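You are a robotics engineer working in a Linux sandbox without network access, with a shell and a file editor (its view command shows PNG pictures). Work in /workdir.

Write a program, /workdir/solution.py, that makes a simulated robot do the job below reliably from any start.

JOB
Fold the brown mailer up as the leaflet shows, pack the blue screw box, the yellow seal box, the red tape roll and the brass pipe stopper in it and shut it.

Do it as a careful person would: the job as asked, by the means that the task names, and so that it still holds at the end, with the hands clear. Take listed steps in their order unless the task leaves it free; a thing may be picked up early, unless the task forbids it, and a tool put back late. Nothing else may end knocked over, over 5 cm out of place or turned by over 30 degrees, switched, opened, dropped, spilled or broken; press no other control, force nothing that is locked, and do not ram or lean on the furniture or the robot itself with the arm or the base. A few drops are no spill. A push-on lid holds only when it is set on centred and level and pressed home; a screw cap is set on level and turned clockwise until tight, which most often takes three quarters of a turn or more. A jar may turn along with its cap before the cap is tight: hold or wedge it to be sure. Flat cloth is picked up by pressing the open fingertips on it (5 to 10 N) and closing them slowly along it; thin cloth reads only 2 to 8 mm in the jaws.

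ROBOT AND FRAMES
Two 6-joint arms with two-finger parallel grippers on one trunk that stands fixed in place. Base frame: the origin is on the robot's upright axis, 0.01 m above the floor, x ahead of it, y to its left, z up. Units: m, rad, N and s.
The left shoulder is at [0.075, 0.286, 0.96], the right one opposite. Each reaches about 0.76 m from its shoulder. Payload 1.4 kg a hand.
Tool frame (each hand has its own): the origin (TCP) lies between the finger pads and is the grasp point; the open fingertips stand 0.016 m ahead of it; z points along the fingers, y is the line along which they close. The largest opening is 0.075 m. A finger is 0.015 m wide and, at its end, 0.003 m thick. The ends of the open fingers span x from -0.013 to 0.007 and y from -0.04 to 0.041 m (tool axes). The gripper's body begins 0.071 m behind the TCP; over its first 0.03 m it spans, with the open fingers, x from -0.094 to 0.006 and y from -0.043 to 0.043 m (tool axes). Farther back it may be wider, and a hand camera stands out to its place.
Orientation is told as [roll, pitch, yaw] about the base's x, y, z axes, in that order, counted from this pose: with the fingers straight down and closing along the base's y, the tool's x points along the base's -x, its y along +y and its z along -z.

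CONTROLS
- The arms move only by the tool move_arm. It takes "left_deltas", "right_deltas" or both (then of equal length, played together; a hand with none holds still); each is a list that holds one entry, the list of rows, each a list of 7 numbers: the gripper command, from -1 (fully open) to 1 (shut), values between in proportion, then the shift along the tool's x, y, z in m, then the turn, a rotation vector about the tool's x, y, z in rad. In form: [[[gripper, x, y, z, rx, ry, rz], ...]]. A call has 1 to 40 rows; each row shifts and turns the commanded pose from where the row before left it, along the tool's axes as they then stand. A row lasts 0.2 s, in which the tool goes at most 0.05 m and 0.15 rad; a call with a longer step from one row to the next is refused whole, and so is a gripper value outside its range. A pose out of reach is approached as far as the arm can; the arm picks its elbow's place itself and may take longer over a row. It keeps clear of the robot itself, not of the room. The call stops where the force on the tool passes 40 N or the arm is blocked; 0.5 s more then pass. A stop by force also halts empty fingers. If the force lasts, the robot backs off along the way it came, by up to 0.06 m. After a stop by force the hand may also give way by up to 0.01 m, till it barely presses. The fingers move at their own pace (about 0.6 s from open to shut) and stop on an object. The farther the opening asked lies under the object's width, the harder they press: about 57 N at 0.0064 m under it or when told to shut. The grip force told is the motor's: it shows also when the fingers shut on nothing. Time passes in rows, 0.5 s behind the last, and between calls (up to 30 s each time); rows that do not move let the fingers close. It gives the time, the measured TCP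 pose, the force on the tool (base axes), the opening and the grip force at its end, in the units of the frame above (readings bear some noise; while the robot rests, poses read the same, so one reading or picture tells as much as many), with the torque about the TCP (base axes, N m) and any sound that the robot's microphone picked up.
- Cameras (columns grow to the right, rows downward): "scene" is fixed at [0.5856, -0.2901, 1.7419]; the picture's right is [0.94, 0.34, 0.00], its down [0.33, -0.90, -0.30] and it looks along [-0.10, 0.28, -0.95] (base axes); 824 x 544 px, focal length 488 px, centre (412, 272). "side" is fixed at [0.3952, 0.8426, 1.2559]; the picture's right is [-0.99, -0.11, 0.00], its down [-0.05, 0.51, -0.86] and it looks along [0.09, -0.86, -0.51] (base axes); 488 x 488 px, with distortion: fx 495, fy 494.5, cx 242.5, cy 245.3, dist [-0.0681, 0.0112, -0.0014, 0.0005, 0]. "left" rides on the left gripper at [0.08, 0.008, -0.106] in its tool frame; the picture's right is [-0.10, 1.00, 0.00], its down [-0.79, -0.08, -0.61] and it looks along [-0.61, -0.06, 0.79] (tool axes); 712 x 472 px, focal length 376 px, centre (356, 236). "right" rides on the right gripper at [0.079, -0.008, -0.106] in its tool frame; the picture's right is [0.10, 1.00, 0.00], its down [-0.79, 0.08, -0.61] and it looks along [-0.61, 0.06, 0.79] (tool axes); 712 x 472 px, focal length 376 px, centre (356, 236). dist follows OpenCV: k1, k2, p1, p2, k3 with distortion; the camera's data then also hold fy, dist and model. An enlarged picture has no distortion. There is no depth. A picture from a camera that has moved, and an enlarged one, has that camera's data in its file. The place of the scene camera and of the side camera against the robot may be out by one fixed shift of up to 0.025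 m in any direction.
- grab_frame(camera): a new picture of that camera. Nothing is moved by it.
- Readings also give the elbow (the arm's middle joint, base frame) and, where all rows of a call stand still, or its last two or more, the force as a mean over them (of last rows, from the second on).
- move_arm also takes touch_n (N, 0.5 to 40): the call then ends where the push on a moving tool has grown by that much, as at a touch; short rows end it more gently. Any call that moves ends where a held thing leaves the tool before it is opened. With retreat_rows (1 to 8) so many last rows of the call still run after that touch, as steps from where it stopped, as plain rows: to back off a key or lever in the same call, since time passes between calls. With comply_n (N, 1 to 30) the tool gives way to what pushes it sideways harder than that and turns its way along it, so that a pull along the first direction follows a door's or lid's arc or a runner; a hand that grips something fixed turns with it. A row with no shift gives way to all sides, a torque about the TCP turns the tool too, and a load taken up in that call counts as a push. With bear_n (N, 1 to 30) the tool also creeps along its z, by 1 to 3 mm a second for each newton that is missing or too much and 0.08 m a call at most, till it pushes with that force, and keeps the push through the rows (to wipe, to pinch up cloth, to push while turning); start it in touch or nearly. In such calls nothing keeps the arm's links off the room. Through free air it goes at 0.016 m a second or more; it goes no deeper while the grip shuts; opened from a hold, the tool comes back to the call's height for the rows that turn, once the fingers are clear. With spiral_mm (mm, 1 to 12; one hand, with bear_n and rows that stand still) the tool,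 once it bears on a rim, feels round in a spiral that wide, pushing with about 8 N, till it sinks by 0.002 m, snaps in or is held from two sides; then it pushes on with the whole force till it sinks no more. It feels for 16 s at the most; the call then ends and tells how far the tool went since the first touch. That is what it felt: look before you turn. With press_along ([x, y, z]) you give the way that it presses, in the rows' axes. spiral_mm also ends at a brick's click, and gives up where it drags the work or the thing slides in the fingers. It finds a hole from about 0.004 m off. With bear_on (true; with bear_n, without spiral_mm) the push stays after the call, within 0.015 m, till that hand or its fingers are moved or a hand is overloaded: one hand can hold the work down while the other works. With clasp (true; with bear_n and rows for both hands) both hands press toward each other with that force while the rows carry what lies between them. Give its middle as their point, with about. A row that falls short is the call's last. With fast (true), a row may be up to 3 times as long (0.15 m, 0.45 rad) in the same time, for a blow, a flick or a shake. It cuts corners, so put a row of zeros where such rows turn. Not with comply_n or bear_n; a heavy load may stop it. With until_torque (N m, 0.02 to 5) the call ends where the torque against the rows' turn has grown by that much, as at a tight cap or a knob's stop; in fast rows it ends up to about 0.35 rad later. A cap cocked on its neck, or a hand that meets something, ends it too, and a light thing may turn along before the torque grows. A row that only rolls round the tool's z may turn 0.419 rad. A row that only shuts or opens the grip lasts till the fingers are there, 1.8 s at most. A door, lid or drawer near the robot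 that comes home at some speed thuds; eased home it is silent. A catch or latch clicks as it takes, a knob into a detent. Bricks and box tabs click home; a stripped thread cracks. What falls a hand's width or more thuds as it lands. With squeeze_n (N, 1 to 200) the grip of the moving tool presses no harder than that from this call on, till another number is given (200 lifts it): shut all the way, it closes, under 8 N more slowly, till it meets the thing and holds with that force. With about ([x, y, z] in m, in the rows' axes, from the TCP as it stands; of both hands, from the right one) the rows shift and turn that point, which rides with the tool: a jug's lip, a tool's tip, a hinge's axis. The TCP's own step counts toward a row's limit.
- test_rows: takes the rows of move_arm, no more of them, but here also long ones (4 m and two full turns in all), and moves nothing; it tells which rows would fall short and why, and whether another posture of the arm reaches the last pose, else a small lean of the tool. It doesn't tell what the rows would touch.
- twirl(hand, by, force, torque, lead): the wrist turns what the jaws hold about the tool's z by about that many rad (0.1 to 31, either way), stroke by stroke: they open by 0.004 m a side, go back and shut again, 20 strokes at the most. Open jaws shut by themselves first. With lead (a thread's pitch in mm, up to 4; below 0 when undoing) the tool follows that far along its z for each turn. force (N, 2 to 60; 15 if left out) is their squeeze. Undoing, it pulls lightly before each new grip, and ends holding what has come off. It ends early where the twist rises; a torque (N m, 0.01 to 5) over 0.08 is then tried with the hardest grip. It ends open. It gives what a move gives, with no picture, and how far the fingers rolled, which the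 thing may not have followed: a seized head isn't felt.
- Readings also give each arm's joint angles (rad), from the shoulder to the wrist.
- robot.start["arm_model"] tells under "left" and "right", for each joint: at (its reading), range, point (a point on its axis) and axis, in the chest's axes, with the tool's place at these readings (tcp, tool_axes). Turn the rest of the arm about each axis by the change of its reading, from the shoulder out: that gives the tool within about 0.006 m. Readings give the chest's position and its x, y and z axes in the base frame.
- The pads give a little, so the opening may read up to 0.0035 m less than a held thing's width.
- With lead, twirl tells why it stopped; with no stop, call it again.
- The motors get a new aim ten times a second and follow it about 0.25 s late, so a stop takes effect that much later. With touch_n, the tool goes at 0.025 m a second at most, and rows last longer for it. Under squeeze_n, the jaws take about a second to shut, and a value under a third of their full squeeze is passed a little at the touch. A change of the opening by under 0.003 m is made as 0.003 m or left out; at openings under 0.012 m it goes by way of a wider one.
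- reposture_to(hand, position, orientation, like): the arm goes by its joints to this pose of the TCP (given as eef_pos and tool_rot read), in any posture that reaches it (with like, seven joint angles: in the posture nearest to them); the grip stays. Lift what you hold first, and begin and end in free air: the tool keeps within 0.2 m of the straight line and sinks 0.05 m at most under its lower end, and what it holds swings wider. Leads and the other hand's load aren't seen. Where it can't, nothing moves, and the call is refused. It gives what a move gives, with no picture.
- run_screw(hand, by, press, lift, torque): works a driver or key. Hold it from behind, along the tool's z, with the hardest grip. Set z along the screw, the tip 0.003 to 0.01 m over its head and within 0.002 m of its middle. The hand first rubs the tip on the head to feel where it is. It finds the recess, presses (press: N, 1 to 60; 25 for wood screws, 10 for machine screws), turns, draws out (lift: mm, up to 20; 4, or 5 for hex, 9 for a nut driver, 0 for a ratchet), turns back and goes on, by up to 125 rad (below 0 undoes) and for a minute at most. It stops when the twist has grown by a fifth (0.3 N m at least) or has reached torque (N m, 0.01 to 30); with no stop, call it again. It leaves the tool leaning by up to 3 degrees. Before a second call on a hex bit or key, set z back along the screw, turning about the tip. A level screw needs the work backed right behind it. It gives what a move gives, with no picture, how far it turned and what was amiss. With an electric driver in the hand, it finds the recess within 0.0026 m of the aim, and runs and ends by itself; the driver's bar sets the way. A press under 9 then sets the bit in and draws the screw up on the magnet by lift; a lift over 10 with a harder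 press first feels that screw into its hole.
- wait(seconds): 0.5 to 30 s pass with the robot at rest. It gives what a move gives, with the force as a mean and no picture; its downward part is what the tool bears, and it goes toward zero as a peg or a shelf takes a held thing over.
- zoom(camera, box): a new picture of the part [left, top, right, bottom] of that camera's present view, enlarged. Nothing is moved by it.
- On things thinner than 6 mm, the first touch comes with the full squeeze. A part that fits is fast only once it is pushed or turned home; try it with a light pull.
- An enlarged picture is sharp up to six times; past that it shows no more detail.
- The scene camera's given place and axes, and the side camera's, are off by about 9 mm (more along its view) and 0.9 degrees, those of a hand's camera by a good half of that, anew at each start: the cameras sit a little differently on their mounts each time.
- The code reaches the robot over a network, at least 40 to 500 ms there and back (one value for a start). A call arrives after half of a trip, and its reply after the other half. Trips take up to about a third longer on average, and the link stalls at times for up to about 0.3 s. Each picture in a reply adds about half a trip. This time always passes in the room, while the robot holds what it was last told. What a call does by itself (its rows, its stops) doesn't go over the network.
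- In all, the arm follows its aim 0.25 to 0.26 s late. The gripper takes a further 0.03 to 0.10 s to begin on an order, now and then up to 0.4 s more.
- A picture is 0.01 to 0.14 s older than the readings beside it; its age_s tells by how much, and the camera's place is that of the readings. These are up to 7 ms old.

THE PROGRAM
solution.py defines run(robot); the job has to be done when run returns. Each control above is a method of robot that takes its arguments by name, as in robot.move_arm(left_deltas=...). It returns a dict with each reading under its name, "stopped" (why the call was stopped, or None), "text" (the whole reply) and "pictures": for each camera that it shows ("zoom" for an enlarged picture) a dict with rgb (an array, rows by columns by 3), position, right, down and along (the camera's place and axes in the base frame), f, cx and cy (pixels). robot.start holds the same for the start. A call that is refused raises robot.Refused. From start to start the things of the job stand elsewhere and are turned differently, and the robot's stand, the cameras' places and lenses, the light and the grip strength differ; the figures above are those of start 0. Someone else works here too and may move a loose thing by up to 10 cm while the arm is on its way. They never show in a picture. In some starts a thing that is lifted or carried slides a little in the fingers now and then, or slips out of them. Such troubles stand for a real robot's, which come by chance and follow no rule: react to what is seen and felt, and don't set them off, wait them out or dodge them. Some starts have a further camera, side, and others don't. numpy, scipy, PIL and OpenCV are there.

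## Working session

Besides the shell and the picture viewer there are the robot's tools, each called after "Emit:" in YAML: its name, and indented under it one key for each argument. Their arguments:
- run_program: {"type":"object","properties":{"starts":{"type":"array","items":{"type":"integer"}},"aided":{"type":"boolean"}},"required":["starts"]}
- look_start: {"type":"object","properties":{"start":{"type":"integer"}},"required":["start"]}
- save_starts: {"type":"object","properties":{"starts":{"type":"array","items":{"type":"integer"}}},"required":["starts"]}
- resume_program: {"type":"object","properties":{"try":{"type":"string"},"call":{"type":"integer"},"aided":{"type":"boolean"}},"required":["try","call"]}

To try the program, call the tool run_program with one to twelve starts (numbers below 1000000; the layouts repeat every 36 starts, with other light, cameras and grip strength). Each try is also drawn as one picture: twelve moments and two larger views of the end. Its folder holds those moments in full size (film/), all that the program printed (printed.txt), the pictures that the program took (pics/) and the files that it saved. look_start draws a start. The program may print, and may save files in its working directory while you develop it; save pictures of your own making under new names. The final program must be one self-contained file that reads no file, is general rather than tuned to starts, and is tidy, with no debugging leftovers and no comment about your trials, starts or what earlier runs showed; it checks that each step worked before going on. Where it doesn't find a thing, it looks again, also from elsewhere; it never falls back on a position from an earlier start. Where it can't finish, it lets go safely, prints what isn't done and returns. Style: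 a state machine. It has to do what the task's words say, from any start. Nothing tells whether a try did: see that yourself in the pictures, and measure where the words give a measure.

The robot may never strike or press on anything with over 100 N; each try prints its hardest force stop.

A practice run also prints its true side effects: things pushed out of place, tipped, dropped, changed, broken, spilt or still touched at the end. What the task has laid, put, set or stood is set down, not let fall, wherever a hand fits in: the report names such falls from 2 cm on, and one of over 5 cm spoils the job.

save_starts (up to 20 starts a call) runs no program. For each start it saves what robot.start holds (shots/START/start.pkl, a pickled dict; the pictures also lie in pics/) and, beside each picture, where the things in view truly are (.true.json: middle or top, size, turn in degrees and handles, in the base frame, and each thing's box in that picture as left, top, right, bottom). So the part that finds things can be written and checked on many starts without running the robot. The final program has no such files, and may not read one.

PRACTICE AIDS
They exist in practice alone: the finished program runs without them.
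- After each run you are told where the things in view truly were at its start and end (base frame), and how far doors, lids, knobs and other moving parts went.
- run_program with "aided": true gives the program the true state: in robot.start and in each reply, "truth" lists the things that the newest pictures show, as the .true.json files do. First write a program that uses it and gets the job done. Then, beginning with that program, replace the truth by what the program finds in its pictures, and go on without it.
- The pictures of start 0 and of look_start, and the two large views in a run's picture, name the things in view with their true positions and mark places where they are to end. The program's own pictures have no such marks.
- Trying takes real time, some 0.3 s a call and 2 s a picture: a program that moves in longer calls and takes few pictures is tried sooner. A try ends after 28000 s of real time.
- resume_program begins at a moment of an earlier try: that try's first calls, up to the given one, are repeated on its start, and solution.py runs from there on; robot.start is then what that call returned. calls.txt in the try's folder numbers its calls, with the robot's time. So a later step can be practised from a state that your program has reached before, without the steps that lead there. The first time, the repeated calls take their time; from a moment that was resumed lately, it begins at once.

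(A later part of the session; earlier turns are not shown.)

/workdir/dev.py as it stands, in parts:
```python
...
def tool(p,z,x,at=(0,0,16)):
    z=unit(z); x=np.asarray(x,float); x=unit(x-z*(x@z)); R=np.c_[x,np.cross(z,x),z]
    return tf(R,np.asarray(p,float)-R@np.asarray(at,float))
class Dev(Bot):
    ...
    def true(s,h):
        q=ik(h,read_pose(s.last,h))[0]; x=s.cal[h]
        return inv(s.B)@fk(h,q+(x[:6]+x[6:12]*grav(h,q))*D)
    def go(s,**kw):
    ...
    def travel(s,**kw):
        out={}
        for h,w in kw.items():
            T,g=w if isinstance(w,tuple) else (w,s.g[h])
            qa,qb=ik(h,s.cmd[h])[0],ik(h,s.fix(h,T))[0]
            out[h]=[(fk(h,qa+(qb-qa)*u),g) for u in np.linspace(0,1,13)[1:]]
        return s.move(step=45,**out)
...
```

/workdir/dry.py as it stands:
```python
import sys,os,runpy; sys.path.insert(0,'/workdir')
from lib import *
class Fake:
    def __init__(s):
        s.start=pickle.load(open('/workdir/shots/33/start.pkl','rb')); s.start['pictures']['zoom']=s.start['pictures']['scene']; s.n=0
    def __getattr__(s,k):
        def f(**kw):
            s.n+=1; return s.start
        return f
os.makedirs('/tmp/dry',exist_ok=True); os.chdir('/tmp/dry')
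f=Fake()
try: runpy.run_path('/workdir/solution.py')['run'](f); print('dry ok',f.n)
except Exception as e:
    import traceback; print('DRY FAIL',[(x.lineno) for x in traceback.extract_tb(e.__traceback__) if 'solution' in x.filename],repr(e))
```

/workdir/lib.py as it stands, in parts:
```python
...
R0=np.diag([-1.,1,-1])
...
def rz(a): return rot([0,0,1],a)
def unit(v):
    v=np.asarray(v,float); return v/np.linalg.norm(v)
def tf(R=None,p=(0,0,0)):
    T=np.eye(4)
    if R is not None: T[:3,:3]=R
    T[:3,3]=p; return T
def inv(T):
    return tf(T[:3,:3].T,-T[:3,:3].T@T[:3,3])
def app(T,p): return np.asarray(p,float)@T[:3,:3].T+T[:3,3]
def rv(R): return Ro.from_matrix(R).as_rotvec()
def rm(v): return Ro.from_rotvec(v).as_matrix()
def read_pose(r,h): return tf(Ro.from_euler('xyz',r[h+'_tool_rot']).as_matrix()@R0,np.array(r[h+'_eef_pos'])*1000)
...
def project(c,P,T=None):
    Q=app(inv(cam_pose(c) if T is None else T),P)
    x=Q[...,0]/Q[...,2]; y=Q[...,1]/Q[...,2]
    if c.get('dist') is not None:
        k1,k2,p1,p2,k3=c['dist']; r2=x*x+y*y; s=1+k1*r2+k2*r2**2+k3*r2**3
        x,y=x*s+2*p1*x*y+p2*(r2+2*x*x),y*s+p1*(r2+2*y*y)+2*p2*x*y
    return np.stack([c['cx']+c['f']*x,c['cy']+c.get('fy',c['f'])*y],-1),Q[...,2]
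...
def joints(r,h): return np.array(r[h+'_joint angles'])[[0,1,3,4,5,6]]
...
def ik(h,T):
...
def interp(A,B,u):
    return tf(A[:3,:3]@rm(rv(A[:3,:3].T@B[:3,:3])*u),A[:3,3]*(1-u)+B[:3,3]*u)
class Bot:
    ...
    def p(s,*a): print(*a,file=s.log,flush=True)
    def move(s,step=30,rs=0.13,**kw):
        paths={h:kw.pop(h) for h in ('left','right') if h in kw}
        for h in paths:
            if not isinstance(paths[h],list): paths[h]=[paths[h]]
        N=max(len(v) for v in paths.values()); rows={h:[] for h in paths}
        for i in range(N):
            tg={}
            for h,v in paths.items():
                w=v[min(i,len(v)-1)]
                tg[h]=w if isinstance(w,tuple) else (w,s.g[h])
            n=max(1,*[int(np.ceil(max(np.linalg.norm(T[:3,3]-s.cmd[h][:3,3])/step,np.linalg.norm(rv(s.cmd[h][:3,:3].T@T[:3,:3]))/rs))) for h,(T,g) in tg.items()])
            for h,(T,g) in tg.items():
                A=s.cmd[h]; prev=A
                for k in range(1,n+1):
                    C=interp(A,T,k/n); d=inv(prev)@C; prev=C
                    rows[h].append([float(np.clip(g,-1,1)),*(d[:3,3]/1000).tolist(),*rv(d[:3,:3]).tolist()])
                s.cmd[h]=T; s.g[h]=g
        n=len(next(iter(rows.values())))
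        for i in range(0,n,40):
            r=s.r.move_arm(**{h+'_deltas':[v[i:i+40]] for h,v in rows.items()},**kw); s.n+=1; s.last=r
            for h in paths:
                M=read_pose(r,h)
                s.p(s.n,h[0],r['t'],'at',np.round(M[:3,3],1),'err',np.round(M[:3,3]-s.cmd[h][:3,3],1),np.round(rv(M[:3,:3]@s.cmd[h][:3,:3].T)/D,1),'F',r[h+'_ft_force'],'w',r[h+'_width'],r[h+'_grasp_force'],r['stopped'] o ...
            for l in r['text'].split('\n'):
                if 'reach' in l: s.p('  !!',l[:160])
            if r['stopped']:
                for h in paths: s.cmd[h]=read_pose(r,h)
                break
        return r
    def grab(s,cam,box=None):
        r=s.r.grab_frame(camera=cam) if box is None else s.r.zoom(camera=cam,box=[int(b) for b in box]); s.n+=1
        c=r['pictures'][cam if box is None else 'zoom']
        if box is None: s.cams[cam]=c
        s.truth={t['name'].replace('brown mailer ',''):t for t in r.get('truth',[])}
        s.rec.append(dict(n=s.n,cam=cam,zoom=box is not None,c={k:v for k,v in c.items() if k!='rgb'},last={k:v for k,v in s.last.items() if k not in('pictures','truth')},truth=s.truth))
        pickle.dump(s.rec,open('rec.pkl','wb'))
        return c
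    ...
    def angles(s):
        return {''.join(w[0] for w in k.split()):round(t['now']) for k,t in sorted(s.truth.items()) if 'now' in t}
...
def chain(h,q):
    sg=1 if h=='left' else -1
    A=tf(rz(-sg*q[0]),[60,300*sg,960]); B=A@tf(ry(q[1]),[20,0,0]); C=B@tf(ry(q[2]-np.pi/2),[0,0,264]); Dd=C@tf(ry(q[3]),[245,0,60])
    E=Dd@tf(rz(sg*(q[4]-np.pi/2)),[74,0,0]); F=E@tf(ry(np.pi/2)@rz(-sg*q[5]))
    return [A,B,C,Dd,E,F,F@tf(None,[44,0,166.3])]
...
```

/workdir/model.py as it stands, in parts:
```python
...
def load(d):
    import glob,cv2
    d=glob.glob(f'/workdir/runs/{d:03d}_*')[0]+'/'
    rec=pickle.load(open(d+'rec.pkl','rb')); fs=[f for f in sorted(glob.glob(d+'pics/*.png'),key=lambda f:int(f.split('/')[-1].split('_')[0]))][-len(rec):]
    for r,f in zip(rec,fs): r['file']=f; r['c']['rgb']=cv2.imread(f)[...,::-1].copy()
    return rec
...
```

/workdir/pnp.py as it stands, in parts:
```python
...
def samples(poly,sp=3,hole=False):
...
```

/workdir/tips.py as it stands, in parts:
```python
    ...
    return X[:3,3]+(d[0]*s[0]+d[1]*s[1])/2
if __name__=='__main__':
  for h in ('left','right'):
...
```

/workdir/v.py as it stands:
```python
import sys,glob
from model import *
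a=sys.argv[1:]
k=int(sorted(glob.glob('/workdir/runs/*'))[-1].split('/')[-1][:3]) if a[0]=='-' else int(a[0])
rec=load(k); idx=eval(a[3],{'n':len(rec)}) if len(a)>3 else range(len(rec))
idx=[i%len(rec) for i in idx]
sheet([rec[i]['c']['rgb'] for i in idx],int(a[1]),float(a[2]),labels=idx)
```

```bash
cd /workdir && ./lg | sed -E 's/tip \[[^]]*\]//g'
```

```text
1 l 9.9 err [ 2.5 -0.5 1.8] F [1.0, 0.0, 0.1] w 0.0749 0.1 
2 l 10.9 err [ 2.6 -1.3 2.9] F [-0.7, -0.5, -0.3] w 0.0749 0.1  
3 l 12.3 err [ 2.1 -0.5 7.4] F [1.2, 0.7, 12.8] w 0.0749 0.0  
4 l 13.7 err [ 0.9 -0.7 7.3] F [-2.6, -2.2, 13.2] w 0.0707 8.6  
5 l 16.7 err [ 0.7 -0.1 6.7] F [2.7, -1.0, 9.3] w 0.049 0.1   SEE 0 23 {'fw': 5} ([-0.0, -3.0, 0.0], -67.0, 0)
7 l 17.9 err [-5.8 -3. 10.3] F [2.7, -1.9, 15.2] w 0.0745 0.1  
8 l 19.7 err [ 2.1 -0.5 0.8] F [-0.5, 0.4, 0.4] w 0.0749 0.1   SEE 1 back {'fw': 5} ([-1.0, -2.0, 0.0], -67.0, 0)
10 l 21.3 err [ 1.7 -0.9 7.2] F [1.2, -0.4, 14.5] w 0.0749 0.0  
11 l 22.7 err [ 0.9 -0.5 7.5] F [-2.9, -2.0, 12.7] w 0.0718 8.2  
12 l 27.4 err [ 2.6 -0.7 1.7] F [0.5, -1.3, -0.2] w 0.0201 0.1   SEE 2 53 {'fw': 6} ([-0.0, -3.0, 0.0], -67.0, 0)
14 l 29.1 err [-3.4 -2.2 11.1] F [1.3, -1.1, 4.9] w 0.0749 0.0  
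15 l 31.8 err [ 1.9 -0.4 1.3] F [1.2, -0.8, -0.8] w 0.0749 0.1   SEE 3 back {'fw': 6} ([-1.0, -1.0, 0.0], -67.0, 0)
17 l 34.9 err [-12.2 -11.1 36.5] F [0.2, -0.1, 0.2] w 0.0479 0.1  !! left hand out of reach, approached as far as the arm can: row 9 (row 9: the arm would meet the robot's body; short by 0.006 m and 0.122 rad)  SEE 5 under {'fw': 6} ([-1.0, -1.0, 0.0], -67.0, 0)
20 l 37.1 err [-10.3 -11.3 37.5] F [0.2, 0.7, 0.5]   SEE 7 pinch {'fw': 6} ([-1.0, -1.0, 0.0], -67.0, 0)
23 l 40.0 err [ -7.2 -10.4 27. ] F [0.3, -1.3, 0.3]   SEE 8 held 75 {'fw': 6} ([-1.0, -1.0, 0.0], -67.0, 0)
25 l 43.0 err [-11.6 -11.9 38.2] F [-0.6, -1.2, 0.4] w 0.03 0.1   SEE 9 off {'fw': 6} ([-1.0, -1.0, 0.0], -67.0, 0)
27 l 45.4 err [-11.4 -11.8 38.2] F [0.6, -0.4, -0.3]  
28 l 48.0 err [-7.8 -9.5 20.4] F [0.1, -0.8, 0.4]   SEE 10 held 90 {'fw': 6} ([-1.0, -1.0, 0.0], -67.0, 0)
30 l 51.0 err [ -9.5 -12.3 34.9] F [-0.7, 1.1, -0.1] w 0.03 0.0   SEE 11 off {'fw': 6} ([-1.0, -1.0, 0.0], -67.0, 0)
32 l 53.4 err [ -9.3 -12.2 35.1] F [0.3, -0.1, -0.3]  
33 l 56.0 err [-12.1 -7.9 13.6] F [-1.0, 1.0, 0.3]   SEE 12 held 110 {'fw': 6} ([-1.0, -1.0, 0.0], -67.0, 0)
35 l 59.0 err [ -7.8 -10.4 28.8] F [-0.3, 0.2, -0.2] w 0.03 0.0   SEE 13 off {'fw': 6} ([-1.0, -1.0, 0.0], -67.0, 0)
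37 l 61.4 err [ -7. -10.7 29.4] F [-0.2, 0.1, -0.4]  
38 l 64.0 err [-17.8 -6.9 8.5] F [-1.9, -0.2, 0.9]   SEE 14 held 130 {'fw': 6} ([-1.0, -1.0, 0.0], -67.0, 0)
40 l 67.0 err [-7.3 -9.5 23.2] F [0.0, 0.0, 0.1] w 0.03 0.0   SEE 15 off {'fw': 6} ([-1.0, -1.0, 0.0], -67.0, 0)
42 l 69.6 err [-6.9 -9.4 23.4] F [0.1, 0.9, -0.8]  
43 l 72.2 err [-26. -8.9 11.2] F [-1.1, -0.2, 1.1]  !! left hand out of reach, approached as far as the arm can: row 10 (row 10: joint 4 at its end (1 is at the shoulder); short by 0.005 m and 0.122 rad)  SEE 16 held 145 {'fw': 6} ([-1.0, -1.0, 0.0], -67.0, 0)
45 l 76.6 err [-14.9 -13.4 20.9] F [-0.4, -0.2, 0.2] w 0.03 0.0   SEE 17 off {'fw': 6} ([-1.0, -1.0, 0.0], -67.0, 0)
47 l 79.0 err [-14.9 -13.3 20.9] F [0.2, 0.4, 0.3]  
```

```bash
cd /workdir && cat > solution.py <<'E'
import sys; sys.path.insert(0,'/workdir')
from dev import *
def run(robot):
    b=Dev(robot,33); h='left'
    G=lambda a,half,z=1.5:tool([30,-51.5,z],[0,-np.sin(a*D),-np.cos(a*D)],[-1,0,0],(0,half,16))
    def S(n):
        c=b.cams['right']; T=b.B@b.true('right')@tips.MOUNT['right']; uv,z=project(c,app(b.B,[30,-85,15]),T); k=55*c['f']/z
        b.grab('right',[uv[0]-k,uv[1]-k*.6,uv[0]+k,uv[1]+k*.6]); b.p('SEE',n,b.angles().get('fw'))
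    b.travel(left=(G(-2.3,37.5,60),-1),right=(tool([150,-90,15],[-.6,0,-1],[1,0,0]),-1)); b.go(left=G(-2.3,37.5,8)); b.grab('right')
    b.go(left=G(-2.3,37.5,-6),step=4)
    b.go(left=[(G(-2.3,36,-6),1)]*4,squeeze_n=12); S('sq')
    w=b.last['left_width']*1000
    for a in (6,12,16,18,20,22,24,27,30,35,40):
        b.go(left=G(a,w/2-a*0.08,-6-a*0.1),step=4,rs=0.06); S(str(a))
        if b.last['left_width']<0.055: break
E
python3 dry.py
```

```text
dry ok 28
```

Emit:
resume_program:
  try: "006_start33"
  call: 1
  aided: true

```text
start 33: the program ran to its end; ended at 17 s after 8 calls; force stops 0; side effects: none; picture: runs/021_start33/film.png
truly, at the start (base frame, m): brown mailer middle [0.355, 0.037, 0.753], turned -67.0 degrees; blue screw box middle [0.567, -0.235, 0.764], turned 122.0 degrees; brown mailer inside top [0.359, 0.039, 0.755], turned -67.0 degrees; yellow seal box middle [0.546, -0.317, 0.764], turned 122.0 degrees; red tape roll middle [0.655, -0.261, 0.764], turned 118.0 degrees; brass pipe stopper middle [0.627, -0.192, 0.766], turned 118.0 degrees; brown mailer front wall middle [0.274, 0.002, 0.753], turned to 0.0 degrees (shut 90.0, open 0.0); brown mailer left front ear middle [0.23, 0.109, 0.753], turned to -0.0 degrees (shut 90.0, open 0.0); brown mailer left outer wall middle [0.306, 0.153, 0.753], turned to -0.0 degrees (shut 90.0, open 0.0); brown mailer left wall top middle [0.292, 0.186, 0.753], turned to 0.0 degrees (shut 90.0, open 0.0); brown mailer right front ear middle [0.32, -0.103, 0.753], turned to -0.0 degrees (shut 90.0, open 0.0); brown mailer back wall middle [0.438, 0.072, 0.753], turned to -0.0 degrees (shut 90.0, open 0.0); brown mailer left inner wall middle [0.279, 0.219, 0.753],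 turned to 0.0 degrees (shut 90.0, open 0.0); brown mailer left back ear middle [0.391, 0.177, 0.753], turned to 0.0 degrees (shut 90.0, open 0.0); brown mailer right outer wall middle [0.405, -0.079, 0.753], turned to -0.0 degrees (shut 90.0, open 0.0); brown mailer right inner wall middle [0.432, -0.145, 0.753], turned to 0.0 degrees (shut 90.0, open 0.0)
truly, at the end (base frame, m): brown mailer middle [0.355, 0.037, 0.753], turned -67.0 degrees; blue screw box middle [0.567, -0.235, 0.764], turned 122.0 degrees; brown mailer inside top [0.359, 0.039, 0.755], turned -67.0 degrees; yellow seal box middle [0.546, -0.317, 0.764], turned 122.0 degrees; red tape roll middle [0.655, -0.261, 0.764], turned 118.0 degrees; brass pipe stopper middle [0.627, -0.192, 0.766], turned 118.0 degrees; brown mailer front wall middle [0.274, 0.002, 0.753], turned to 0.0 degrees (shut 90.0, open 0.0); brown mailer right front ear middle [0.32, -0.103, 0.753], turned to -0.0 degrees (shut 90.0, open 0.0); brown mailer right wall top middle [0.419, -0.112, 0.753], turned to 0.0 degrees (shut 90.0, open 0.0); brown mailer right inner wall middle [0.432, -0.145, 0.753], turned to 0.0 degrees (shut 90.0, open 0.0); brown mailer right outer wall middle [0.405, -0.079, 0.753], turned to -0.0 degrees (shut 90.0, open 0.0); brown mailer left front ear middle [0.23, 0.109, 0.753], turned to -0.0 degrees (shut 90.0, open 0.0); brown mailer back wall middle [0.438, 0.072, 0.753], turned to -0.0 degrees (shut 90.0, open 0.0); brown mailer left outer wall middle [0.306, 0.153, 0.753], turned to -0.0 degrees (shut 90.0, open 0.0); brown mailer right back ear middle [0.481, -0.035, 0.753], turned to 0.0 degrees (shut 90.0, open 0.0); brown mailer left wall top middle [0.292, 0.186, 0.753], turned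 to 0.0 degrees (shut 90.0, open 0.0)
truly, parts that move: brown mailer front wall turns from 90 (shut) to 0 (open) degrees: 0 at the start, 0 to 0 on the way, 0 at the end; brown mailer left front ear turns from 90 (shut) to 0 (open) degrees: -0 at the start, -0 to -0 on the way, -0 at the end; brown mailer left outer wall turns from 90 (shut) to 0 (open) degrees: -0 at the start, -0 to -0 on the way, -0 at the end; brown mailer left wall top turns from 90 (shut) to 0 (open) degrees: 0 at the start, 0 to 0 on the way, 0 at the end; brown mailer right front ear turns from 90 (shut) to 0 (open) degrees: -0 at the start, -0 to -0 on the way, -0 at the end; brown mailer back wall turns from 90 (shut) to 0 (open) degrees: -0 at the start, -0 to -0 on the way, -0 at the end; brown mailer left inner wall turns from 90 (shut) to 0 (open) degrees: 0 at the start, 0 to 0 on the way, 0 at the end; brown mailer left back ear turns from 90 (shut) to 0 (open) degrees: 0 at the start, 0 to 0 on the way, 0 at the end
```

```bash
cd /workdir && ./lg | sed -E 's/tip \[[^]]*\]//g'; python3 v.py - 3 0.6 "[0,1,3,-4,-3,-2]"
```

```text
1 l 12.2 err [13.6 13.2 6.4] F [1.1, 1.2, 0.3] w 0.0749 0.1 
1 r 12.2 err [ 7.2 -15.4 3.7] F [-0.5, -1.4, -0.2] w 0.0749 0.1  !! left hand out of reach, approached as far as the arm can: row 36 (row 36: the arm would meet the other arm; short by 0.017 m and 0.052 rad) !! right hand out of reach, approached as far as the arm can: row 36 (row 36: the arm would meet the other arm; short by 0.014 m and 0.07 rad)
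2 l 13.3 err [14.2 11.7 15.3] F [-0.2, 0.9, 0.7] w 0.0749 0.1  !! left hand out of reach, approached as far as the arm can: row 2 (row 2: the arm would meet the other arm; short by 0.01 m and 0.0 rad) 
4 l 14.4 err [14.3 11.7 28.2] F [-0.1, -0.3, 0.1] w 0.0749 0.1  !! left hand out of reach, approached as far as the arm can: row 2 (row 2: the arm would meet the other arm; short by 0.003 m and 0.0 rad) 
5 l 15.9 err [13.7 11.7 28.2] F [0.1, 0.1, -0.1] w 0.057 0.0  SEE sq 0
7 l 17.2 err [14. 10.9 27.8] F [1.3, -1.2, 0.3] w 0.0361 0.1  SEE 6 0
```

View /workdir/pics/m.png

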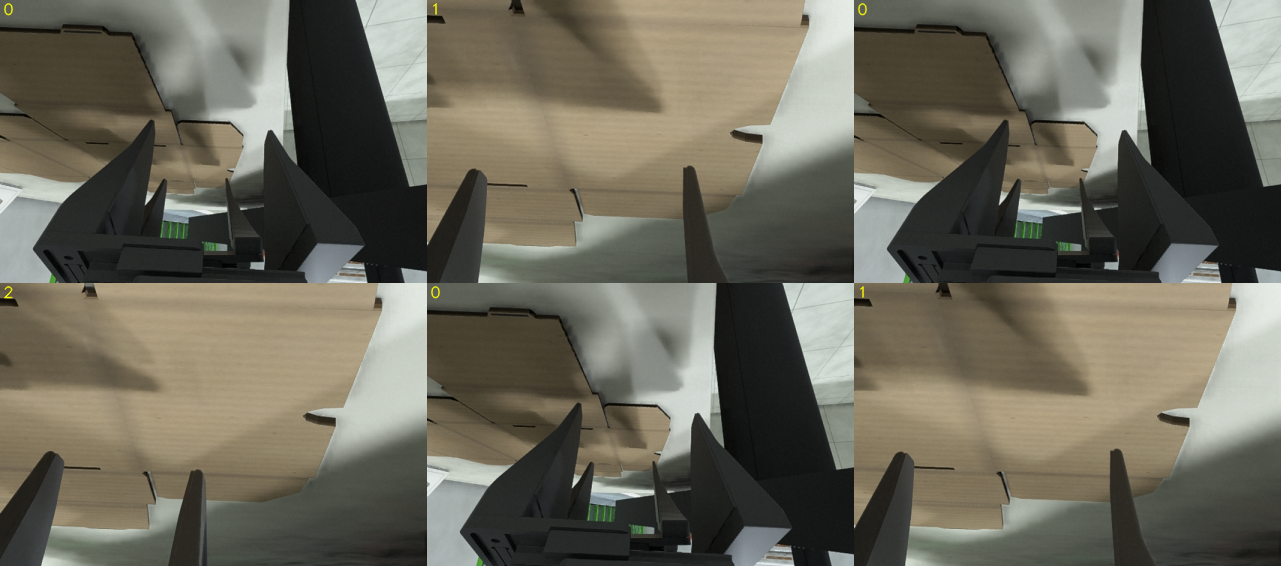

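```bash
cd /workdir && cat > solution.py <<'E'
import sys; sys.path.insert(0,'/workdir')
from dev import *
def rows(A,Ts,g):
    o=[]
    for T in Ts:
        d=inv(A)@T; A=T; o.append([g,*(d[:3,3]/1000).tolist(),*rv(d[:3,:3]).tolist()])
    return [o]
def run(robot):
    b=Dev(robot,33); rng=np.random.default_rng(0); out=[]
    H={'left':tf(rz(-.3)@R0,[380,220,900]),'right':tf(rz(.3)@R0,[380,-220,900])}
    b.travel(**{h:(inv(b.B)@H[h],1) for h in H}); t0=time.time()
    def ori(h): 
        v=rng.normal(size=2)*25*D; return rm([*v,0])@rz((-.7 if h=='left' else .7)+rng.uniform(-100,100)*D)@R0
    for g in (1,-1):
      b.move(**{h:[(b.cmd[h],g)]*4 for h in H})
      n0=len(out)
      while len(out)<n0+250:
        P=np.array([rng.uniform(280,450),rng.uniform(-100,200),rng.uniform(770,850)])
        R={h:ori(h) for h in H}; d=unit([rng.normal()*.6,1,rng.normal()*.3]); off=rng.normal(size=3)*25
        if len(out)%5==4:
            h=('left','right')[len(out)%2]; y=rng.uniform(-150,450)*(1 if h=='left' else -1); z=rng.uniform(760,900)
            path={h:[tf(R[h],[x,y,z]) for x in np.linspace(380,100,40)]}
        else:
            path={h:[tf(R[h],P+s*(d*u+off/2)) for u in np.linspace(170,0,40)] for h,s in (('left',1),('right',-1))}
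        if min(ik(h,T)[1] for h in path for T in path[h][:25:4])<0.1: continue
        try: r=robot.test_rows(**{h+'_deltas':rows(b.cmd[h],path[h],g) for h in path})
        except robot.Refused as e: b.p(e); continue
        out.append((path,dict(b.cmd),g,{k:v for k,v in r.items() if k not in('truth','pictures')}))
        if time.time()-t0>900: break
    pickle.dump(out,open('/workdir/guard.pkl','wb')); b.p(time.time()-t0)
E
```

```text
(no output)
```

Emit:
resume_program:
  try: "006_start33"
  call: 1

```text
start 33: the program ran to its end; ended at 65 s after 503 calls; force stops 0; side effects: none; picture: runs/022_start33/film.png
truly, at the start (base frame, m): brown mailer middle [0.355, 0.037, 0.753], turned -67.0 degrees; blue screw box middle [0.567, -0.235, 0.764], turned 122.0 degrees; brown mailer inside top [0.359, 0.039, 0.755], turned -67.0 degrees; yellow seal box middle [0.546, -0.317, 0.764], turned 122.0 degrees; red tape roll middle [0.655, -0.261, 0.764], turned 118.0 degrees; brass pipe stopper middle [0.627, -0.192, 0.766], turned 118.0 degrees; brown mailer front wall middle [0.274, 0.002, 0.753], turned to 0.0 degrees (shut 90.0, open 0.0); brown mailer left front ear middle [0.23, 0.109, 0.753], turned to -0.0 degrees (shut 90.0, open 0.0); brown mailer left outer wall middle [0.306, 0.153, 0.753], turned to -0.0 degrees (shut 90.0, open 0.0); brown mailer left wall top middle [0.292, 0.186, 0.753], turned to 0.0 degrees (shut 90.0, open 0.0); brown mailer right front ear middle [0.32, -0.103, 0.753], turned to -0.0 degrees (shut 90.0, open 0.0); brown mailer back wall middle [0.438, 0.072, 0.753], turned to -0.0 degrees (shut 90.0, open 0.0); brown mailer left inner wall middle [0.279, 0.219, 0.753], turned to 0.0 degrees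 (shut 90.0, open 0.0); brown mailer left back ear middle [0.391, 0.177, 0.753], turned to 0.0 degrees (shut 90.0, open 0.0); brown mailer right outer wall middle [0.405, -0.079, 0.753], turned to -0.0 degrees (shut 90.0, open 0.0); brown mailer right inner wall middle [0.432, -0.145, 0.753], turned to 0.0 degrees (shut 90.0, open 0.0)
truly, at the end (base frame, m): brown mailer middle [0.355, 0.037, 0.753], turned -67.0 degrees; blue screw box middle [0.567, -0.235, 0.764], turned 122.0 degrees; brown mailer inside top [0.359, 0.039, 0.755], turned -67.0 degrees; yellow seal box middle [0.546, -0.317, 0.764], turned 122.0 degrees; red tape roll middle [0.655, -0.261, 0.764], turned 118.0 degrees; brass pipe stopper middle [0.627, -0.192, 0.766], turned 118.0 degrees; brown mailer left back ear middle [0.391, 0.177, 0.753], turned to 0.0 degrees (shut 90.0, open 0.0); brown mailer right inner wall middle [0.432, -0.145, 0.753], turned to 0.0 degrees (shut 90.0, open 0.0); brown mailer left wall top middle [0.292, 0.186, 0.753], turned to 0.0 degrees (shut 90.0, open 0.0); brown mailer left lid wing middle [0.477, 0.203, 0.753], turned to 0.0 degrees (shut 90.0, open 0.0); brown mailer left outer wall middle [0.306, 0.153, 0.753], turned to -0.0 degrees (shut 90.0, open 0.0); brown mailer left inner wall middle [0.279, 0.219, 0.753], turned to 0.0 degrees (shut 90.0, open 0.0); brown mailer right wall top middle [0.419, -0.112, 0.753], turned to 0.0 degrees (shut 90.0, open 0.0); brown mailer right front ear middle [0.32, -0.103, 0.753], turned to -0.0 degrees (shut 90.0, open 0.0); brown mailer right outer wall middle [0.405, -0.079, 0.753], turned to -0.0 degrees (shut 90.0, open 0.0); brown mailer back wall middle [0.438, 0.072, 0.753], turned to -0.0 degrees (shut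 90.0, open 0.0)
truly, parts that move: brown mailer front wall turns from 90 (shut) to 0 (open) degrees: 0 at the start, 0 to 0 on the way, 0 at the end; brown mailer left front ear turns from 90 (shut) to 0 (open) degrees: -0 at the start, -0 to -0 on the way, -0 at the end; brown mailer left outer wall turns from 90 (shut) to 0 (open) degrees: -0 at the start, -0 to -0 on the way, -0 at the end; brown mailer left wall top turns from 90 (shut) to 0 (open) degrees: 0 at the start, 0 to 0 on the way, 0 at the end; brown mailer right front ear turns from 90 (shut) to 0 (open) degrees: -0 at the start, -0 to -0 on the way, -0 at the end; brown mailer back wall turns from 90 (shut) to 0 (open) degrees: -0 at the start, -0 to -0 on the way, -0 at the end; brown mailer left inner wall turns from 90 (shut) to 0 (open) degrees: 0 at the start, 0 to 0 on the way, 0 at the end; brown mailer left back ear turns from 90 (shut) to 0 (open) degrees: 0 at the start, 0 to 0 on the way, 0 at the end
```

```bash
cd /workdir && ./lg | tail -3; python3 -c "
import pickle
o=pickle.load(open('guard.pkl','rb')); print(len(o))
for i in (0,1,4,9): print(str(o[i][3])[:900]); print()"
```

```text
3 l 38.0 err [ 1.4 -0.5 1.5] F [0.9, 0.0, 0.0] w 0.0749 0.2 
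3 r 38.0 err [-0.2 -0.4 -0.8] F [0.5, 0.3, 1.0] w 0.0749 0.0 
124.95757699012756
500
{'stopped': None, 'text': 'every row is in reach', 'every row is in reach': ''}

{'stopped': None, 'text': 'left hand would fall short: row 25 (row 25: the arm would meet the other arm; short by 0.003 m and 0.0 rad; another posture of the arm reaches the last pose)', 'left hand would fall short': 'row 25 (row 25: the arm would meet the other arm; short by 0.003 m and 0.0 rad; another posture of the arm reaches the last pose)'}

{'stopped': None, 'text': "left hand would fall short: row 24, 25, 26, 27, 28, 29, 30, 31, 32, 33, 34, 35, 36, 37, 38, 39, 40 (row 24: the arm would meet the robot's body; short by 0.004 m and 0.0 rad; no clear posture reaches the last pose from here)", 'left hand would fall short': "row 24, 25, 26, 27, 28, 29, 30, 31, 32, 33, 34, 35, 36, 37, 38, 39, 40 (row 24: the arm would meet the robot's body; short by 0.004 m and 0.0 rad; no clear posture reaches the last pose from here)"}

{'stopped': None, 'text': "right hand would fall short: row 31, 32, 33, 34, 35, 36, 37, 38, 39, 40 (row 31: the arm would meet the robot's body; short by 0.009 m and 0.0 rad; no clear posture reaches the last pose from here)", 'right hand would fall short': "row 31, 32, 33, 34, 35, 36, 37, 38, 39, 40 (row 31: the arm would meet the robot's body; short by 0.009 m and 0.0 rad; no clear posture reaches the last pose from here)"}
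```

```bash
cd /workdir && python3 -c "
import pickle,re,collections
o=pickle.load(open('guard.pkl','rb'))
C=collections.Counter()
for i,(p,c,g,r) in enumerate(o):
    m=re.findall(r'(left|right) hand would fall short: row ([\d, ]+) \((.*?)\)(?:\n|$)',r['text'])
    C[(len(p),tuple((x[0],re.sub(r'\d+','',x[2].split(';')[0])) for x in m))]+=1
    if i<30 and len(p)==2: print([(x[0],x[1][:30],x[2].split(';')[:2]) for x in m])
for k,v in C.most_common(14): print(v,k)
" | cut -c1-250
```

```text
[]
[('left', '25', ['row 25: the arm would meet the other arm', ' short by 0.003 m and 0.0 rad'])]
[]
[]
[]
[]
[]
[]
[('left', '27', ['row 27: the arm would meet the other arm', ' short by 0.004 m and 0.0 rad']), ('right', '36, 37, 38, 39, 40', ["row 36: the arm can't take that pose from this posture", ' short by 0.005 m and 0.0 rad'])]
[('left', '12, 39, 40', ['row 12: the arm would meet the other arm', ' short by 0.003 m and 0.0 rad'])]
[('left', '1, 2, 3, 4, 5, 6, 7, 8, 9, 10,', ["row 1: the arm would meet the robot's body", ' short by 0.024 m and 0.07 rad'])]
[('right', '40', ['row 40: joint 4 at its end (1 is at the shoulder)', ' short by 0.006 m and 0.0 rad'])]
[('right', '1, 2, 3, 4, 5, 6, 7, 8, 9, 10,', ["row 1: the arm would meet the robot's body", ' short by 0.073 m and 0.14 rad'])]
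[('left', '29, 34, 35, 36, 37, 38, 39, 40', ['row 29: the arm would meet the other arm', ' short by 0.003 m and 0.0 rad'])]
[]
[]
[]
[]
[]
[('right', '21', ['row 21: the arm would meet the other arm', ' short by 0.004 m and 0.0 rad'])]
[]
[]
[]
[('right', '35, 36, 37, 38, 39, 40', ['row 35: joint 4 at its end (1 is at the shoulder)', ' short by 0.003 m and 0.0 rad'])]
218 (2, ())
45 (1, (('left', "row : the arm would meet the robot's body"),))
45 (1, (('right', "row : the arm would meet the robot's body"),))
43 (2, (('left', 'row : the arm would meet the other arm'),))
26 (2, (('right', "row : the arm would meet the robot's body"),))
24 (2, (('left', "row : the arm would meet the robot's body"),))
22 (2, (('right', 'row : joint  at its end ( is at the shoulder)'),))
16 (2, (('right', 'row : the arm would meet the other arm'),))
15 (2, (('right', "row : the arm can't take that pose from this posture"),))
12 (2, (('left', 'row : joint  at its end ( is at the shoulder)'),))
5 (2, (('left', 'row : the arm would meet the other arm'), ('right', 'row : joint  at its end ( is at the shoulder)')))
5 (1, ())
4 (2, (('left', "row : the arm would meet the robot's body"), ('right', 'row : the arm would meet the other arm')))
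4 (2, (('left', 'row : the arm would meet the other arm'), ('right', "row : the arm would meet the robot's body")))
```

```bash
cd /workdir && cp guard.pkl guard0.pkl && cat > solution.py <<'E'
import sys; sys.path.insert(0,'/workdir')
from dev import *
def rows(A,Ts,g):
    o=[]
    for T in Ts:
        d=inv(A)@T; A=T; o.append([g,*(d[:3,3]/1000).tolist(),*rv(d[:3,:3]).tolist()])
    return [o]
def run(robot):
    b=Dev(robot,33); rng=np.random.default_rng(0); out=[]
    b.travel(left=(inv(b.B)@tf(rz(.2)@R0,[400,420,920]),1)); t0=time.time()
    def ori(h): 
        v=rng.normal(size=2)*22*D; return rm([*v,0])@rz((-.7 if h=='left' else .7)+rng.uniform(-100,100)*D)@R0
    for k in range(30):
        g=1 if k%3 else -1
        while True:
            P=np.array([rng.uniform(380,450),rng.uniform(-60,40),rng.uniform(850,880)]); TR=tf(ori('right'),P)
            if ik('right',TR)[1]>0.15 and TR[2,2]<-0.7: break
        b.travel(right=(inv(b.B)@TR,g)); b.move(left=[(b.cmd['left'],g)]*3)
        if np.linalg.norm(read_pose(b.last,'right')[:3,3]-b.cmd['right'][:3,3])>8: b.cmd['right']=read_pose(b.last,'right')
        n0=len(out)
        while len(out)<n0+25:
            d=unit([rng.normal()*.5,1,rng.normal()*.3]); off=rng.normal(size=3)*25; R=ori('left')
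            path=[tf(R,P+d*u+off) for u in np.r_[np.linspace(340,260,8),np.linspace(250,0,32)]]
            if min(ik('left',T)[1] for T in path[:30:4])<0.1: continue
            try: r=robot.test_rows(left_deltas=rows(b.cmd['left'],path,g))
            except robot.Refused as e: b.p(e); continue
            out.append((path,joints(b.last,'right'),g,r['text']))
    pickle.dump(out,open('/workdir/guard.pkl','wb')); b.p(time.time()-t0)
E
```

```text
(no output)
```

Emit:
resume_program:
  try: "006_start33"
  call: 1

```text
start 33: the program ran to its end; ended at 238 s after 811 calls; force stops 0; side effects: none; picture: runs/023_start33/film.png
truly, at the start (base frame, m): brown mailer middle [0.355, 0.037, 0.753], turned -67.0 degrees; blue screw box middle [0.567, -0.235, 0.764], turned 122.0 degrees; brown mailer inside top [0.359, 0.039, 0.755], turned -67.0 degrees; yellow seal box middle [0.546, -0.317, 0.764], turned 122.0 degrees; red tape roll middle [0.655, -0.261, 0.764], turned 118.0 degrees; brass pipe stopper middle [0.627, -0.192, 0.766], turned 118.0 degrees; brown mailer front wall middle [0.274, 0.002, 0.753], turned to 0.0 degrees (shut 90.0, open 0.0); brown mailer left front ear middle [0.23, 0.109, 0.753], turned to -0.0 degrees (shut 90.0, open 0.0); brown mailer left outer wall middle [0.306, 0.153, 0.753], turned to -0.0 degrees (shut 90.0, open 0.0); brown mailer left wall top middle [0.292, 0.186, 0.753], turned to 0.0 degrees (shut 90.0, open 0.0); brown mailer right front ear middle [0.32, -0.103, 0.753], turned to -0.0 degrees (shut 90.0, open 0.0); brown mailer back wall middle [0.438, 0.072, 0.753], turned to -0.0 degrees (shut 90.0, open 0.0); brown mailer left inner wall middle [0.279, 0.219, 0.753], turned to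 0.0 degrees (shut 90.0, open 0.0); brown mailer left back ear middle [0.391, 0.177, 0.753], turned to 0.0 degrees (shut 90.0, open 0.0); brown mailer right outer wall middle [0.405, -0.079, 0.753], turned to -0.0 degrees (shut 90.0, open 0.0); brown mailer right inner wall middle [0.432, -0.145, 0.753], turned to 0.0 degrees (shut 90.0, open 0.0)
truly, at the end (base frame, m): brown mailer middle [0.355, 0.037, 0.753], turned -67.0 degrees; blue screw box middle [0.567, -0.235, 0.764], turned 122.0 degrees; brown mailer inside top [0.359, 0.039, 0.755], turned -67.0 degrees; yellow seal box middle [0.546, -0.317, 0.764], turned 122.0 degrees; red tape roll middle [0.655, -0.261, 0.764], turned 118.0 degrees; brass pipe stopper middle [0.627, -0.192, 0.766], turned 118.0 degrees; brown mailer back wall middle [0.438, 0.072, 0.753], turned to -0.0 degrees (shut 90.0, open 0.0); brown mailer right back ear middle [0.481, -0.035, 0.753], turned to 0.0 degrees (shut 90.0, open 0.0); brown mailer right outer wall middle [0.405, -0.079, 0.753], turned to -0.0 degrees (shut 90.0, open 0.0); brown mailer lid middle [0.518, 0.106, 0.753], turned to -0.0 degrees (shut 90.0, open 0.0); brown mailer right lid wing middle [0.559, 0.008, 0.753], turned to 0.0 degrees (shut 90.0, open 0.0); brown mailer left back ear middle [0.391, 0.177, 0.753], turned to 0.0 degrees (shut 90.0, open 0.0); brown mailer right wall top middle [0.419, -0.112, 0.753], turned to 0.0 degrees (shut 90.0, open 0.0); brown mailer front wall middle [0.274, 0.002, 0.753], turned to 0.0 degrees (shut 90.0, open 0.0); brown mailer left outer wall middle [0.306, 0.153, 0.753], turned to -0.0 degrees (shut 90.0, open 0.0); brown mailer right front ear middle [0.32, -0.103, 0.753], turned to -0.0 degrees (shut 90.0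, open 0.0)
truly, parts that move: brown mailer front wall turns from 90 (shut) to 0 (open) degrees: 0 at the start, 0 to 0 on the way, 0 at the end; brown mailer left front ear turns from 90 (shut) to 0 (open) degrees: -0 at the start, -0 to -0 on the way, -0 at the end; brown mailer left outer wall turns from 90 (shut) to 0 (open) degrees: -0 at the start, -0 to -0 on the way, -0 at the end; brown mailer left wall top turns from 90 (shut) to 0 (open) degrees: 0 at the start, 0 to 0 on the way, 0 at the end; brown mailer right front ear turns from 90 (shut) to 0 (open) degrees: -0 at the start, -0 to -0 on the way, -0 at the end; brown mailer back wall turns from 90 (shut) to 0 (open) degrees: -0 at the start, -0 to -0 on the way, -0 at the end; brown mailer left inner wall turns from 90 (shut) to 0 (open) degrees: 0 at the start, 0 to 0 on the way, 0 at the end; brown mailer left back ear turns from 90 (shut) to 0 (open) degrees: 0 at the start, 0 to 0 on the way, 0 at the end
```

```bash
cd /workdir && cat > gfit.py <<'E'
from lib import *
import re
np.set_printoptions(precision=1,suppress=True,linewidth=200)
def box(x,y,z,sp=10):
    g=np.meshgrid(*[np.linspace(a,b,max(2,int(abs(b-a)/sp)+1)) for a,b in (x,y,z)]); P=np.c_[[v.ravel() for v in g]].T
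    return np.c_[P,np.zeros(len(P))]
def cap(a,b,r): 
    P=np.linspace(a,b,int(np.linalg.norm(np.subtract(a,b))/12)+2); return np.c_[P,np.full(len(P),r)]
def parts(h,q,g):
    L=chain(h,q); w=(1-g)/2*37.5; o={}
    fing=np.array([(x,s*(w+np.interp(z,[-58,-8,16],[22,7,3])),z,0) for s in(1,-1) for z in np.linspace(-58,16,8) for x in np.linspace(6,np.interp(z,[-58,-38,16],[-90,-54,-5]),5)])
    for n,k,P in [('fing',6,fing),('rail',6,box((-98,8),(-43,43),(-88,-65),15)),('motor',6,cap((-44,0,-100),(-44,0,-165),29)),('cam',6,cap((89,0,-118),(89,0,-118),20)),('stick',6,cap((0,0,-125),(70,0,-125),7)),
       ('j5',3,cap((74,0,60),(0,0,60),30)),('j4',3,cap((0,-25,0),(0,25,0),30)),('fore',2,cap((30,0,60),(245,0,60),30)),('upper',1,cap((0,0,0),(0,0,264),38))]:
        o[n]=np.c_[app(L[k],P[:,:3]),P[:,3]]
    return o
def dist(A,B):
    return {(a,b):(np.linalg.norm(P[:,None,:3]-Q[None,:,:3],axis=2)-P[:,None,3]-Q[None,:,3]).min() for a,P in A.items() for b,Q in B.items()}
def data():
    out=[]
    for path,qr,g,t in pickle.load(open('guard.pkl','rb')):
        m=re.search(r'row ([\d, ]+) \(row (\d+): (.*?); short by ([\d.]+) m',t)
        if m and 'other arm' in m[3] and int(m[2])>1:
            k=int(m[2])-1; A,B=path[k-1],path[k]; u=1-float(m[4])*1000/np.linalg.norm(A[:3,3]-B[:3,3])
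            out.append((ik('left',interp(A,B,u))[0],qr,g,m[1],t))
    return out
if __name__=='__main__':
    import collections
    R=collections.defaultdict(list); d=data(); print(len(d))
    for i,(ql,qr,g,rs,t) in enumerate(d):
        Dd=dist(parts('left',ql,g),parts('right',qr,g)); k=min(Dd,key=Dd.get); R[tuple(sorted(k))].append(Dd[k])
        if i<8: print(t[26:200])
    for k,v in sorted(R.items()): print(k,len(v),np.percentile(v,[0,25,50,75,100]))
E
python3 gfit.py
```

```text
614
: row 28, 29, 30, 31, 32, 33, 34, 35, 36, 37, 38, 39, 40 (row 28: the arm would meet the other arm; short by 0.006 m and 0.0 rad; no clear posture reaches the last pose from 
: row 18, 19, 20, 21, 22, 23, 24, 25, 26, 27, 28, 29, 30, 31, 32, 33, 34, 35, 36, 37, 38, 39, 40 (row 18: the arm would meet the other arm; short by 0.006 m and 0.0 rad; no c
: row 20, 21, 22, 23, 24, 25, 26, 27, 28, 29, 30, 31, 32, 33, 34, 35, 36, 37, 38, 39, 40 (row 20: the arm would meet the other arm; short by 0.008 m and 0.0 rad; no clear pos
: row 19, 20, 21, 22, 23, 24, 25, 26, 27, 28, 29, 30, 31, 32, 33, 34, 35, 36, 37, 38, 39, 40 (row 19: the arm would meet the other arm; short by 0.004 m and 0.0 rad; no clear
: row 22, 23, 24, 25, 26, 27, 28, 29, 30, 31, 32, 33, 34, 35, 36, 37, 38, 39, 40 (row 22: the arm would meet the other arm; short by 0.009 m and 0.0 rad; no clear posture rea
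: row 10, 11, 12, 13, 14, 15, 16, 17, 18, 19, 20, 21, 22, 23, 24, 25, 26, 27, 28, 29, 30, 31, 32, 33, 34, 35, 36, 37, 38, 39, 40 (row 10: the arm would meet the other arm; sh
: row 27, 28, 29, 30, 31, 32, 33, 34, 35, 36, 37, 38, 39, 40 (row 27: the arm would meet the other arm; short by 0.003 m and 0.0 rad; no clear posture reaches the last pose f
: row 27, 28, 29, 30, 31, 32, 33, 34, 35, 36, 37, 38, 39, 40 (row 27: the arm would meet the other arm; short by 0.008 m and 0.0 rad; no clear posture reaches the last pose f
('cam', 'cam') 5 [-14.3  -3.3  -1.2  12.6  16.7]
('cam', 'fing') 10 [-17.1  -7.9  -5.5  -1.5   4. ]
('cam', 'j4') 3 [-6.8 -1.8  3.3  4.1  4.9]
('cam', 'j5') 10 [-6.4 -3.7 -1.2  1.6  9.1]
('cam', 'motor') 28 [-34.3 -14.4 -11.7  -6.5  11.2]
('cam', 'rail') 21 [-14.8 -10.7  -6.3  -4.6  -2.9]
('cam', 'stick') 11 [-14.6  -8.7  -6.   -1.3   8.6]
('fing', 'fing') 18 [ 1.9  3.   4.1  5.2 21.3]
('fing', 'j5') 14 [-5.2  9.6 11.3 15.1 17.8]
('fing', 'motor') 22 [-23.9 -18.9  -8.6   0.8  13.1]
('fing', 'rail') 49 [ 1.1  3.8  4.8  6.7 23.3]
('fing', 'stick') 2 [1.9 2.6 3.4 4.1 4.8]
('fore', 'j5') 6 [-18.9 -15.3  -5.4   6.9  10.3]
('j4', 'j5') 75 [-16.3   1.6   6.1  10.6  17.7]
('j4', 'rail') 7 [-7.6 -3.1  0.6  8.2 11.3]
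('j5', 'j5') 78 [-31.5   7.3  13.   18.   26.4]
('j5', 'motor') 4 [ 5.2  8.9 10.9 11.9 12.8]
('j5', 'rail') 87 [-24.6  -0.    3.2   9.7  17.1]
('j5', 'stick') 2 [7.8 7.9 8.1 8.2 8.4]
('j5', 'upper') 2 [10.3 12.5 14.7 16.8 19. ]
('motor', 'rail') 88 [-26.9 -13.   -5.3   0.5  16.9]
('motor', 'stick') 5 [-28.5 -23.5  -9.8  -5.4  -5.2]
('rail', 'rail') 56 [ 1.   3.9  5.3  8.7 17.3]
('rail', 'stick') 6 [-5.2 -2.7  1.8  3.3  9.3]
('stick', 'stick') 5 [-10.7  -6.8  -4.3   0.1   1.9]
```

```bash
cd /workdir && cat > gfit2.py <<'E'
from gfit import *
from scipy.optimize import least_squares
d=data()
def segd(A,B):
    p,u=A[...,0,:],A[...,1,:]-A[...,0,:]; q,v=B[...,0,:],B[...,1,:]-B[...,0,:]; w=p-q
    dot=lambda a,b:(a*b).sum(-1); a,b,c,dd,e=dot(u,u)+1e-9,dot(u,v),dot(v,v)+1e-9,dot(u,w),dot(v,w)
    s=np.clip((b*e-c*dd)/(a*c-b*b+1e-6),0,1); t=np.clip((b*s+e)/c,0,1); s=np.clip((b*t-dd)/a,0,1)
    return np.linalg.norm(w+s[...,None]*u-t[...,None]*v,axis=-1)
def fixed(g):
    w=(1-g)/2*37.5; C=[]
    for s in (1,-1):
        C+=[(6,(3,s*(w+1),13),(3,s*(w+19),-58),3),(6,(-2,s*(w+1),13),(-54,s*(w+12),-40),3),(6,(3,s*(w+17),-62),(-92,s*(w+17),-62),6),(6,(-3,s*32,-76),(-87,s*32,-76),12)]
    return C+[(6,(-3,-32,-76),(-3,32,-76),12),(6,(-87,-32,-76),(-87,32,-76),12)]
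V=[(6,(-44,0,-100),(-44,0,-150),27),(4,(0,0,-10),(0,0,10),28),(3,(74,0,40),(74,0,65),28),(3,(0,-15,0),(0,15,0),28),(3,(0,0,20),(60,0,55),20),(2,(30,0,60),(230,0,60),26),(1,(0,0,0),(0,0,264),38)]
x0=np.array([[*a,*b,r] for k,a,b,r in V],float)
Ls=np.array([[chain('left',ql),chain('right',qr)] for ql,qr,*_ in d]); gs=np.array([x[2] for x in d])
def world(x):
    out=[]
    for side in (0,1):
        W=np.zeros((len(d),10+len(V),2,3))
        for g in (1,-1):
            C=fixed(g)+[(k[0],v[:3],v[3:6],v[6]) for k,v in zip(V,x.reshape(-1,7))]
            for i,(k,a,b,r) in enumerate(C):
                T=Ls[gs==g,side,k]; P=np.array([a,b],float)*[1,MIR if side else 1,1]; W[gs==g,i]=np.einsum('nij,kj->nki',T[:,:3,:3],P)+T[:,None,:3,3]
        out.append(W)
    return out,np.array([c[3] for c in C])
def dd(x):
    (A,B),r=world(x); return (segd(A[:,:,None],B[:,None])-r[:,None]-r).reshape(len(d),-1).min(1)
for MIR in (1,-1):
    x=x0.ravel()
    for fs in (8,4): x=least_squares(lambda x:np.r_[dd(x)-3,(x-x0.ravel())/6],x,loss='soft_l1',f_scale=fs,max_nfev=12).x
    print(MIR,x.reshape(-1,7),np.percentile(dd(x),[0,2,10,50,90,98,100]))
E
time python3 gfit2.py
```

```text
1 [[ -37.8    3.2 -101.   -43.8    0.  -150.    11.4]
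 [   4.7    2.9  -14.6   -8.2   -1.4    0.6   28.7]
 [  61.     1.3   25.8   78.1    1.    74.5   29.5]
 [   0.3   -8.3    7.9    6.     9.3    8.7   39.7]
 [  15.6    2.8   11.7   47.6   -1.5   73.9   25.4]
 [  33.1   -0.2   87.1  228.     5.    51.7   33.7]
 [   0.     0.    -0.    -4.3   26.6  261.6   44.8]] [-24.  -22.1 -14.8   0.9   7.4  14.6  71.5]
-1 [[ -42.9    0.3 -100.5  -44.1   -0.2 -150.     9.6]
 [  -6.    -0.8  -15.3  -10.8   -9.2   10.    22.5]
 [  82.1   33.5   68.4   79.4   -4.8   75.7   25.9]
 [   1.9   -5.9    5.9   -5.7   16.8   -4.5   42.7]
 [  23.5    2.8   10.5   50.2    2.2   71.4   29.2]
 [  31.3    8.4   67.8  228.2   -3.3   42.9   24.2]
 [   0.    -0.    -0.    -2.7  -27.4  261.8   43.8]] [-24.  -22.1 -14.8   0.8   7.1  14.9  74.3]
real	1m21.139s
user	1m10.747s
sys	0m10.327s
```

```bash
cd /workdir && ls runs/021_start33/film runs/004_start0/film | head -40; python3 -c "
import cv2
im=cv2.imread('runs/021_start33/film.png'); print(im.shape); h=im.shape[0]; cv2.imwrite('pics/m.png',im[int(h*0.55):])"
```

```text
runs/004_start0/film:
00_0s.png
01_6s.png
02_11s.png
03_22s.png
04_27s.png
05_32s.png
06_37s.png
07_43s.png
08_48s.png
09_58s.png
10_63s.png
11_67s.png

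runs/021_start33/film:
00_0s.png
01_0s.png
02_12s.png
03_12s.png
04_12s.png
05_12s.png
06_17s.png
07_17s.png
08_17s.png
09_17s.png
10_17s.png
11_17s.png
(1000, 1280, 3)
```

View /workdir/pics/m.png

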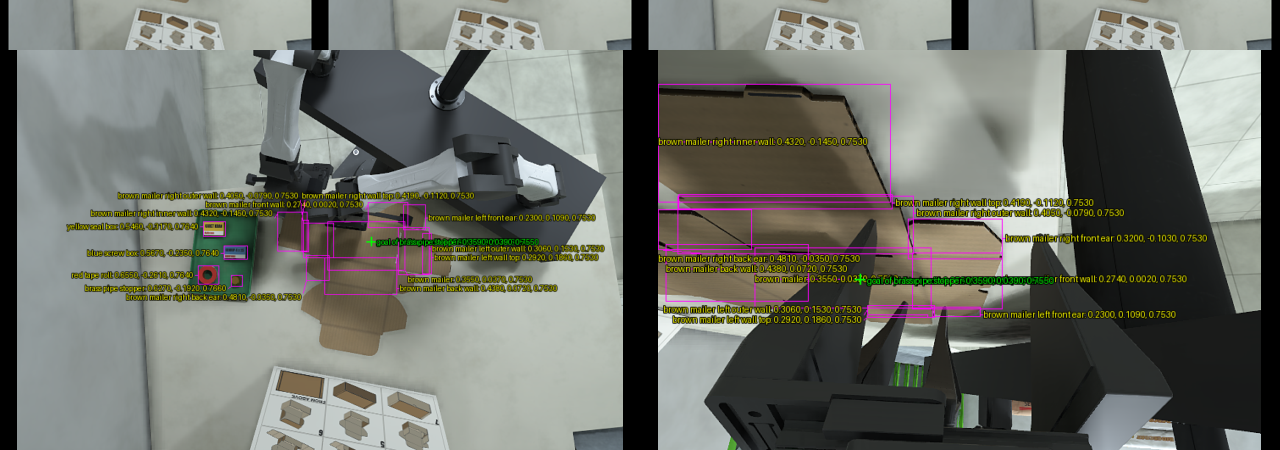

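```bash
cd /workdir
cp runs/021_start33/solution.py solution.py && sed -i 's/tool(\[30,-51.5,z\]/tool([-40,-51.5,z]/; s/\[30,-85,15\]/[-40,-85,15]/; s/\[150,-90,15\],\[-.6,0,-1\]/[170,-90,25],[-.8,0,-1]/' solution.py && sed -i "s/if 'reach' in l: s.p('  !!',l\[:160\])/if 'reach' in l: s.p('  !!',l[:160]); raise SystemExit/" lib.py && python3 dry.py
```

```text
dry ok 28
```

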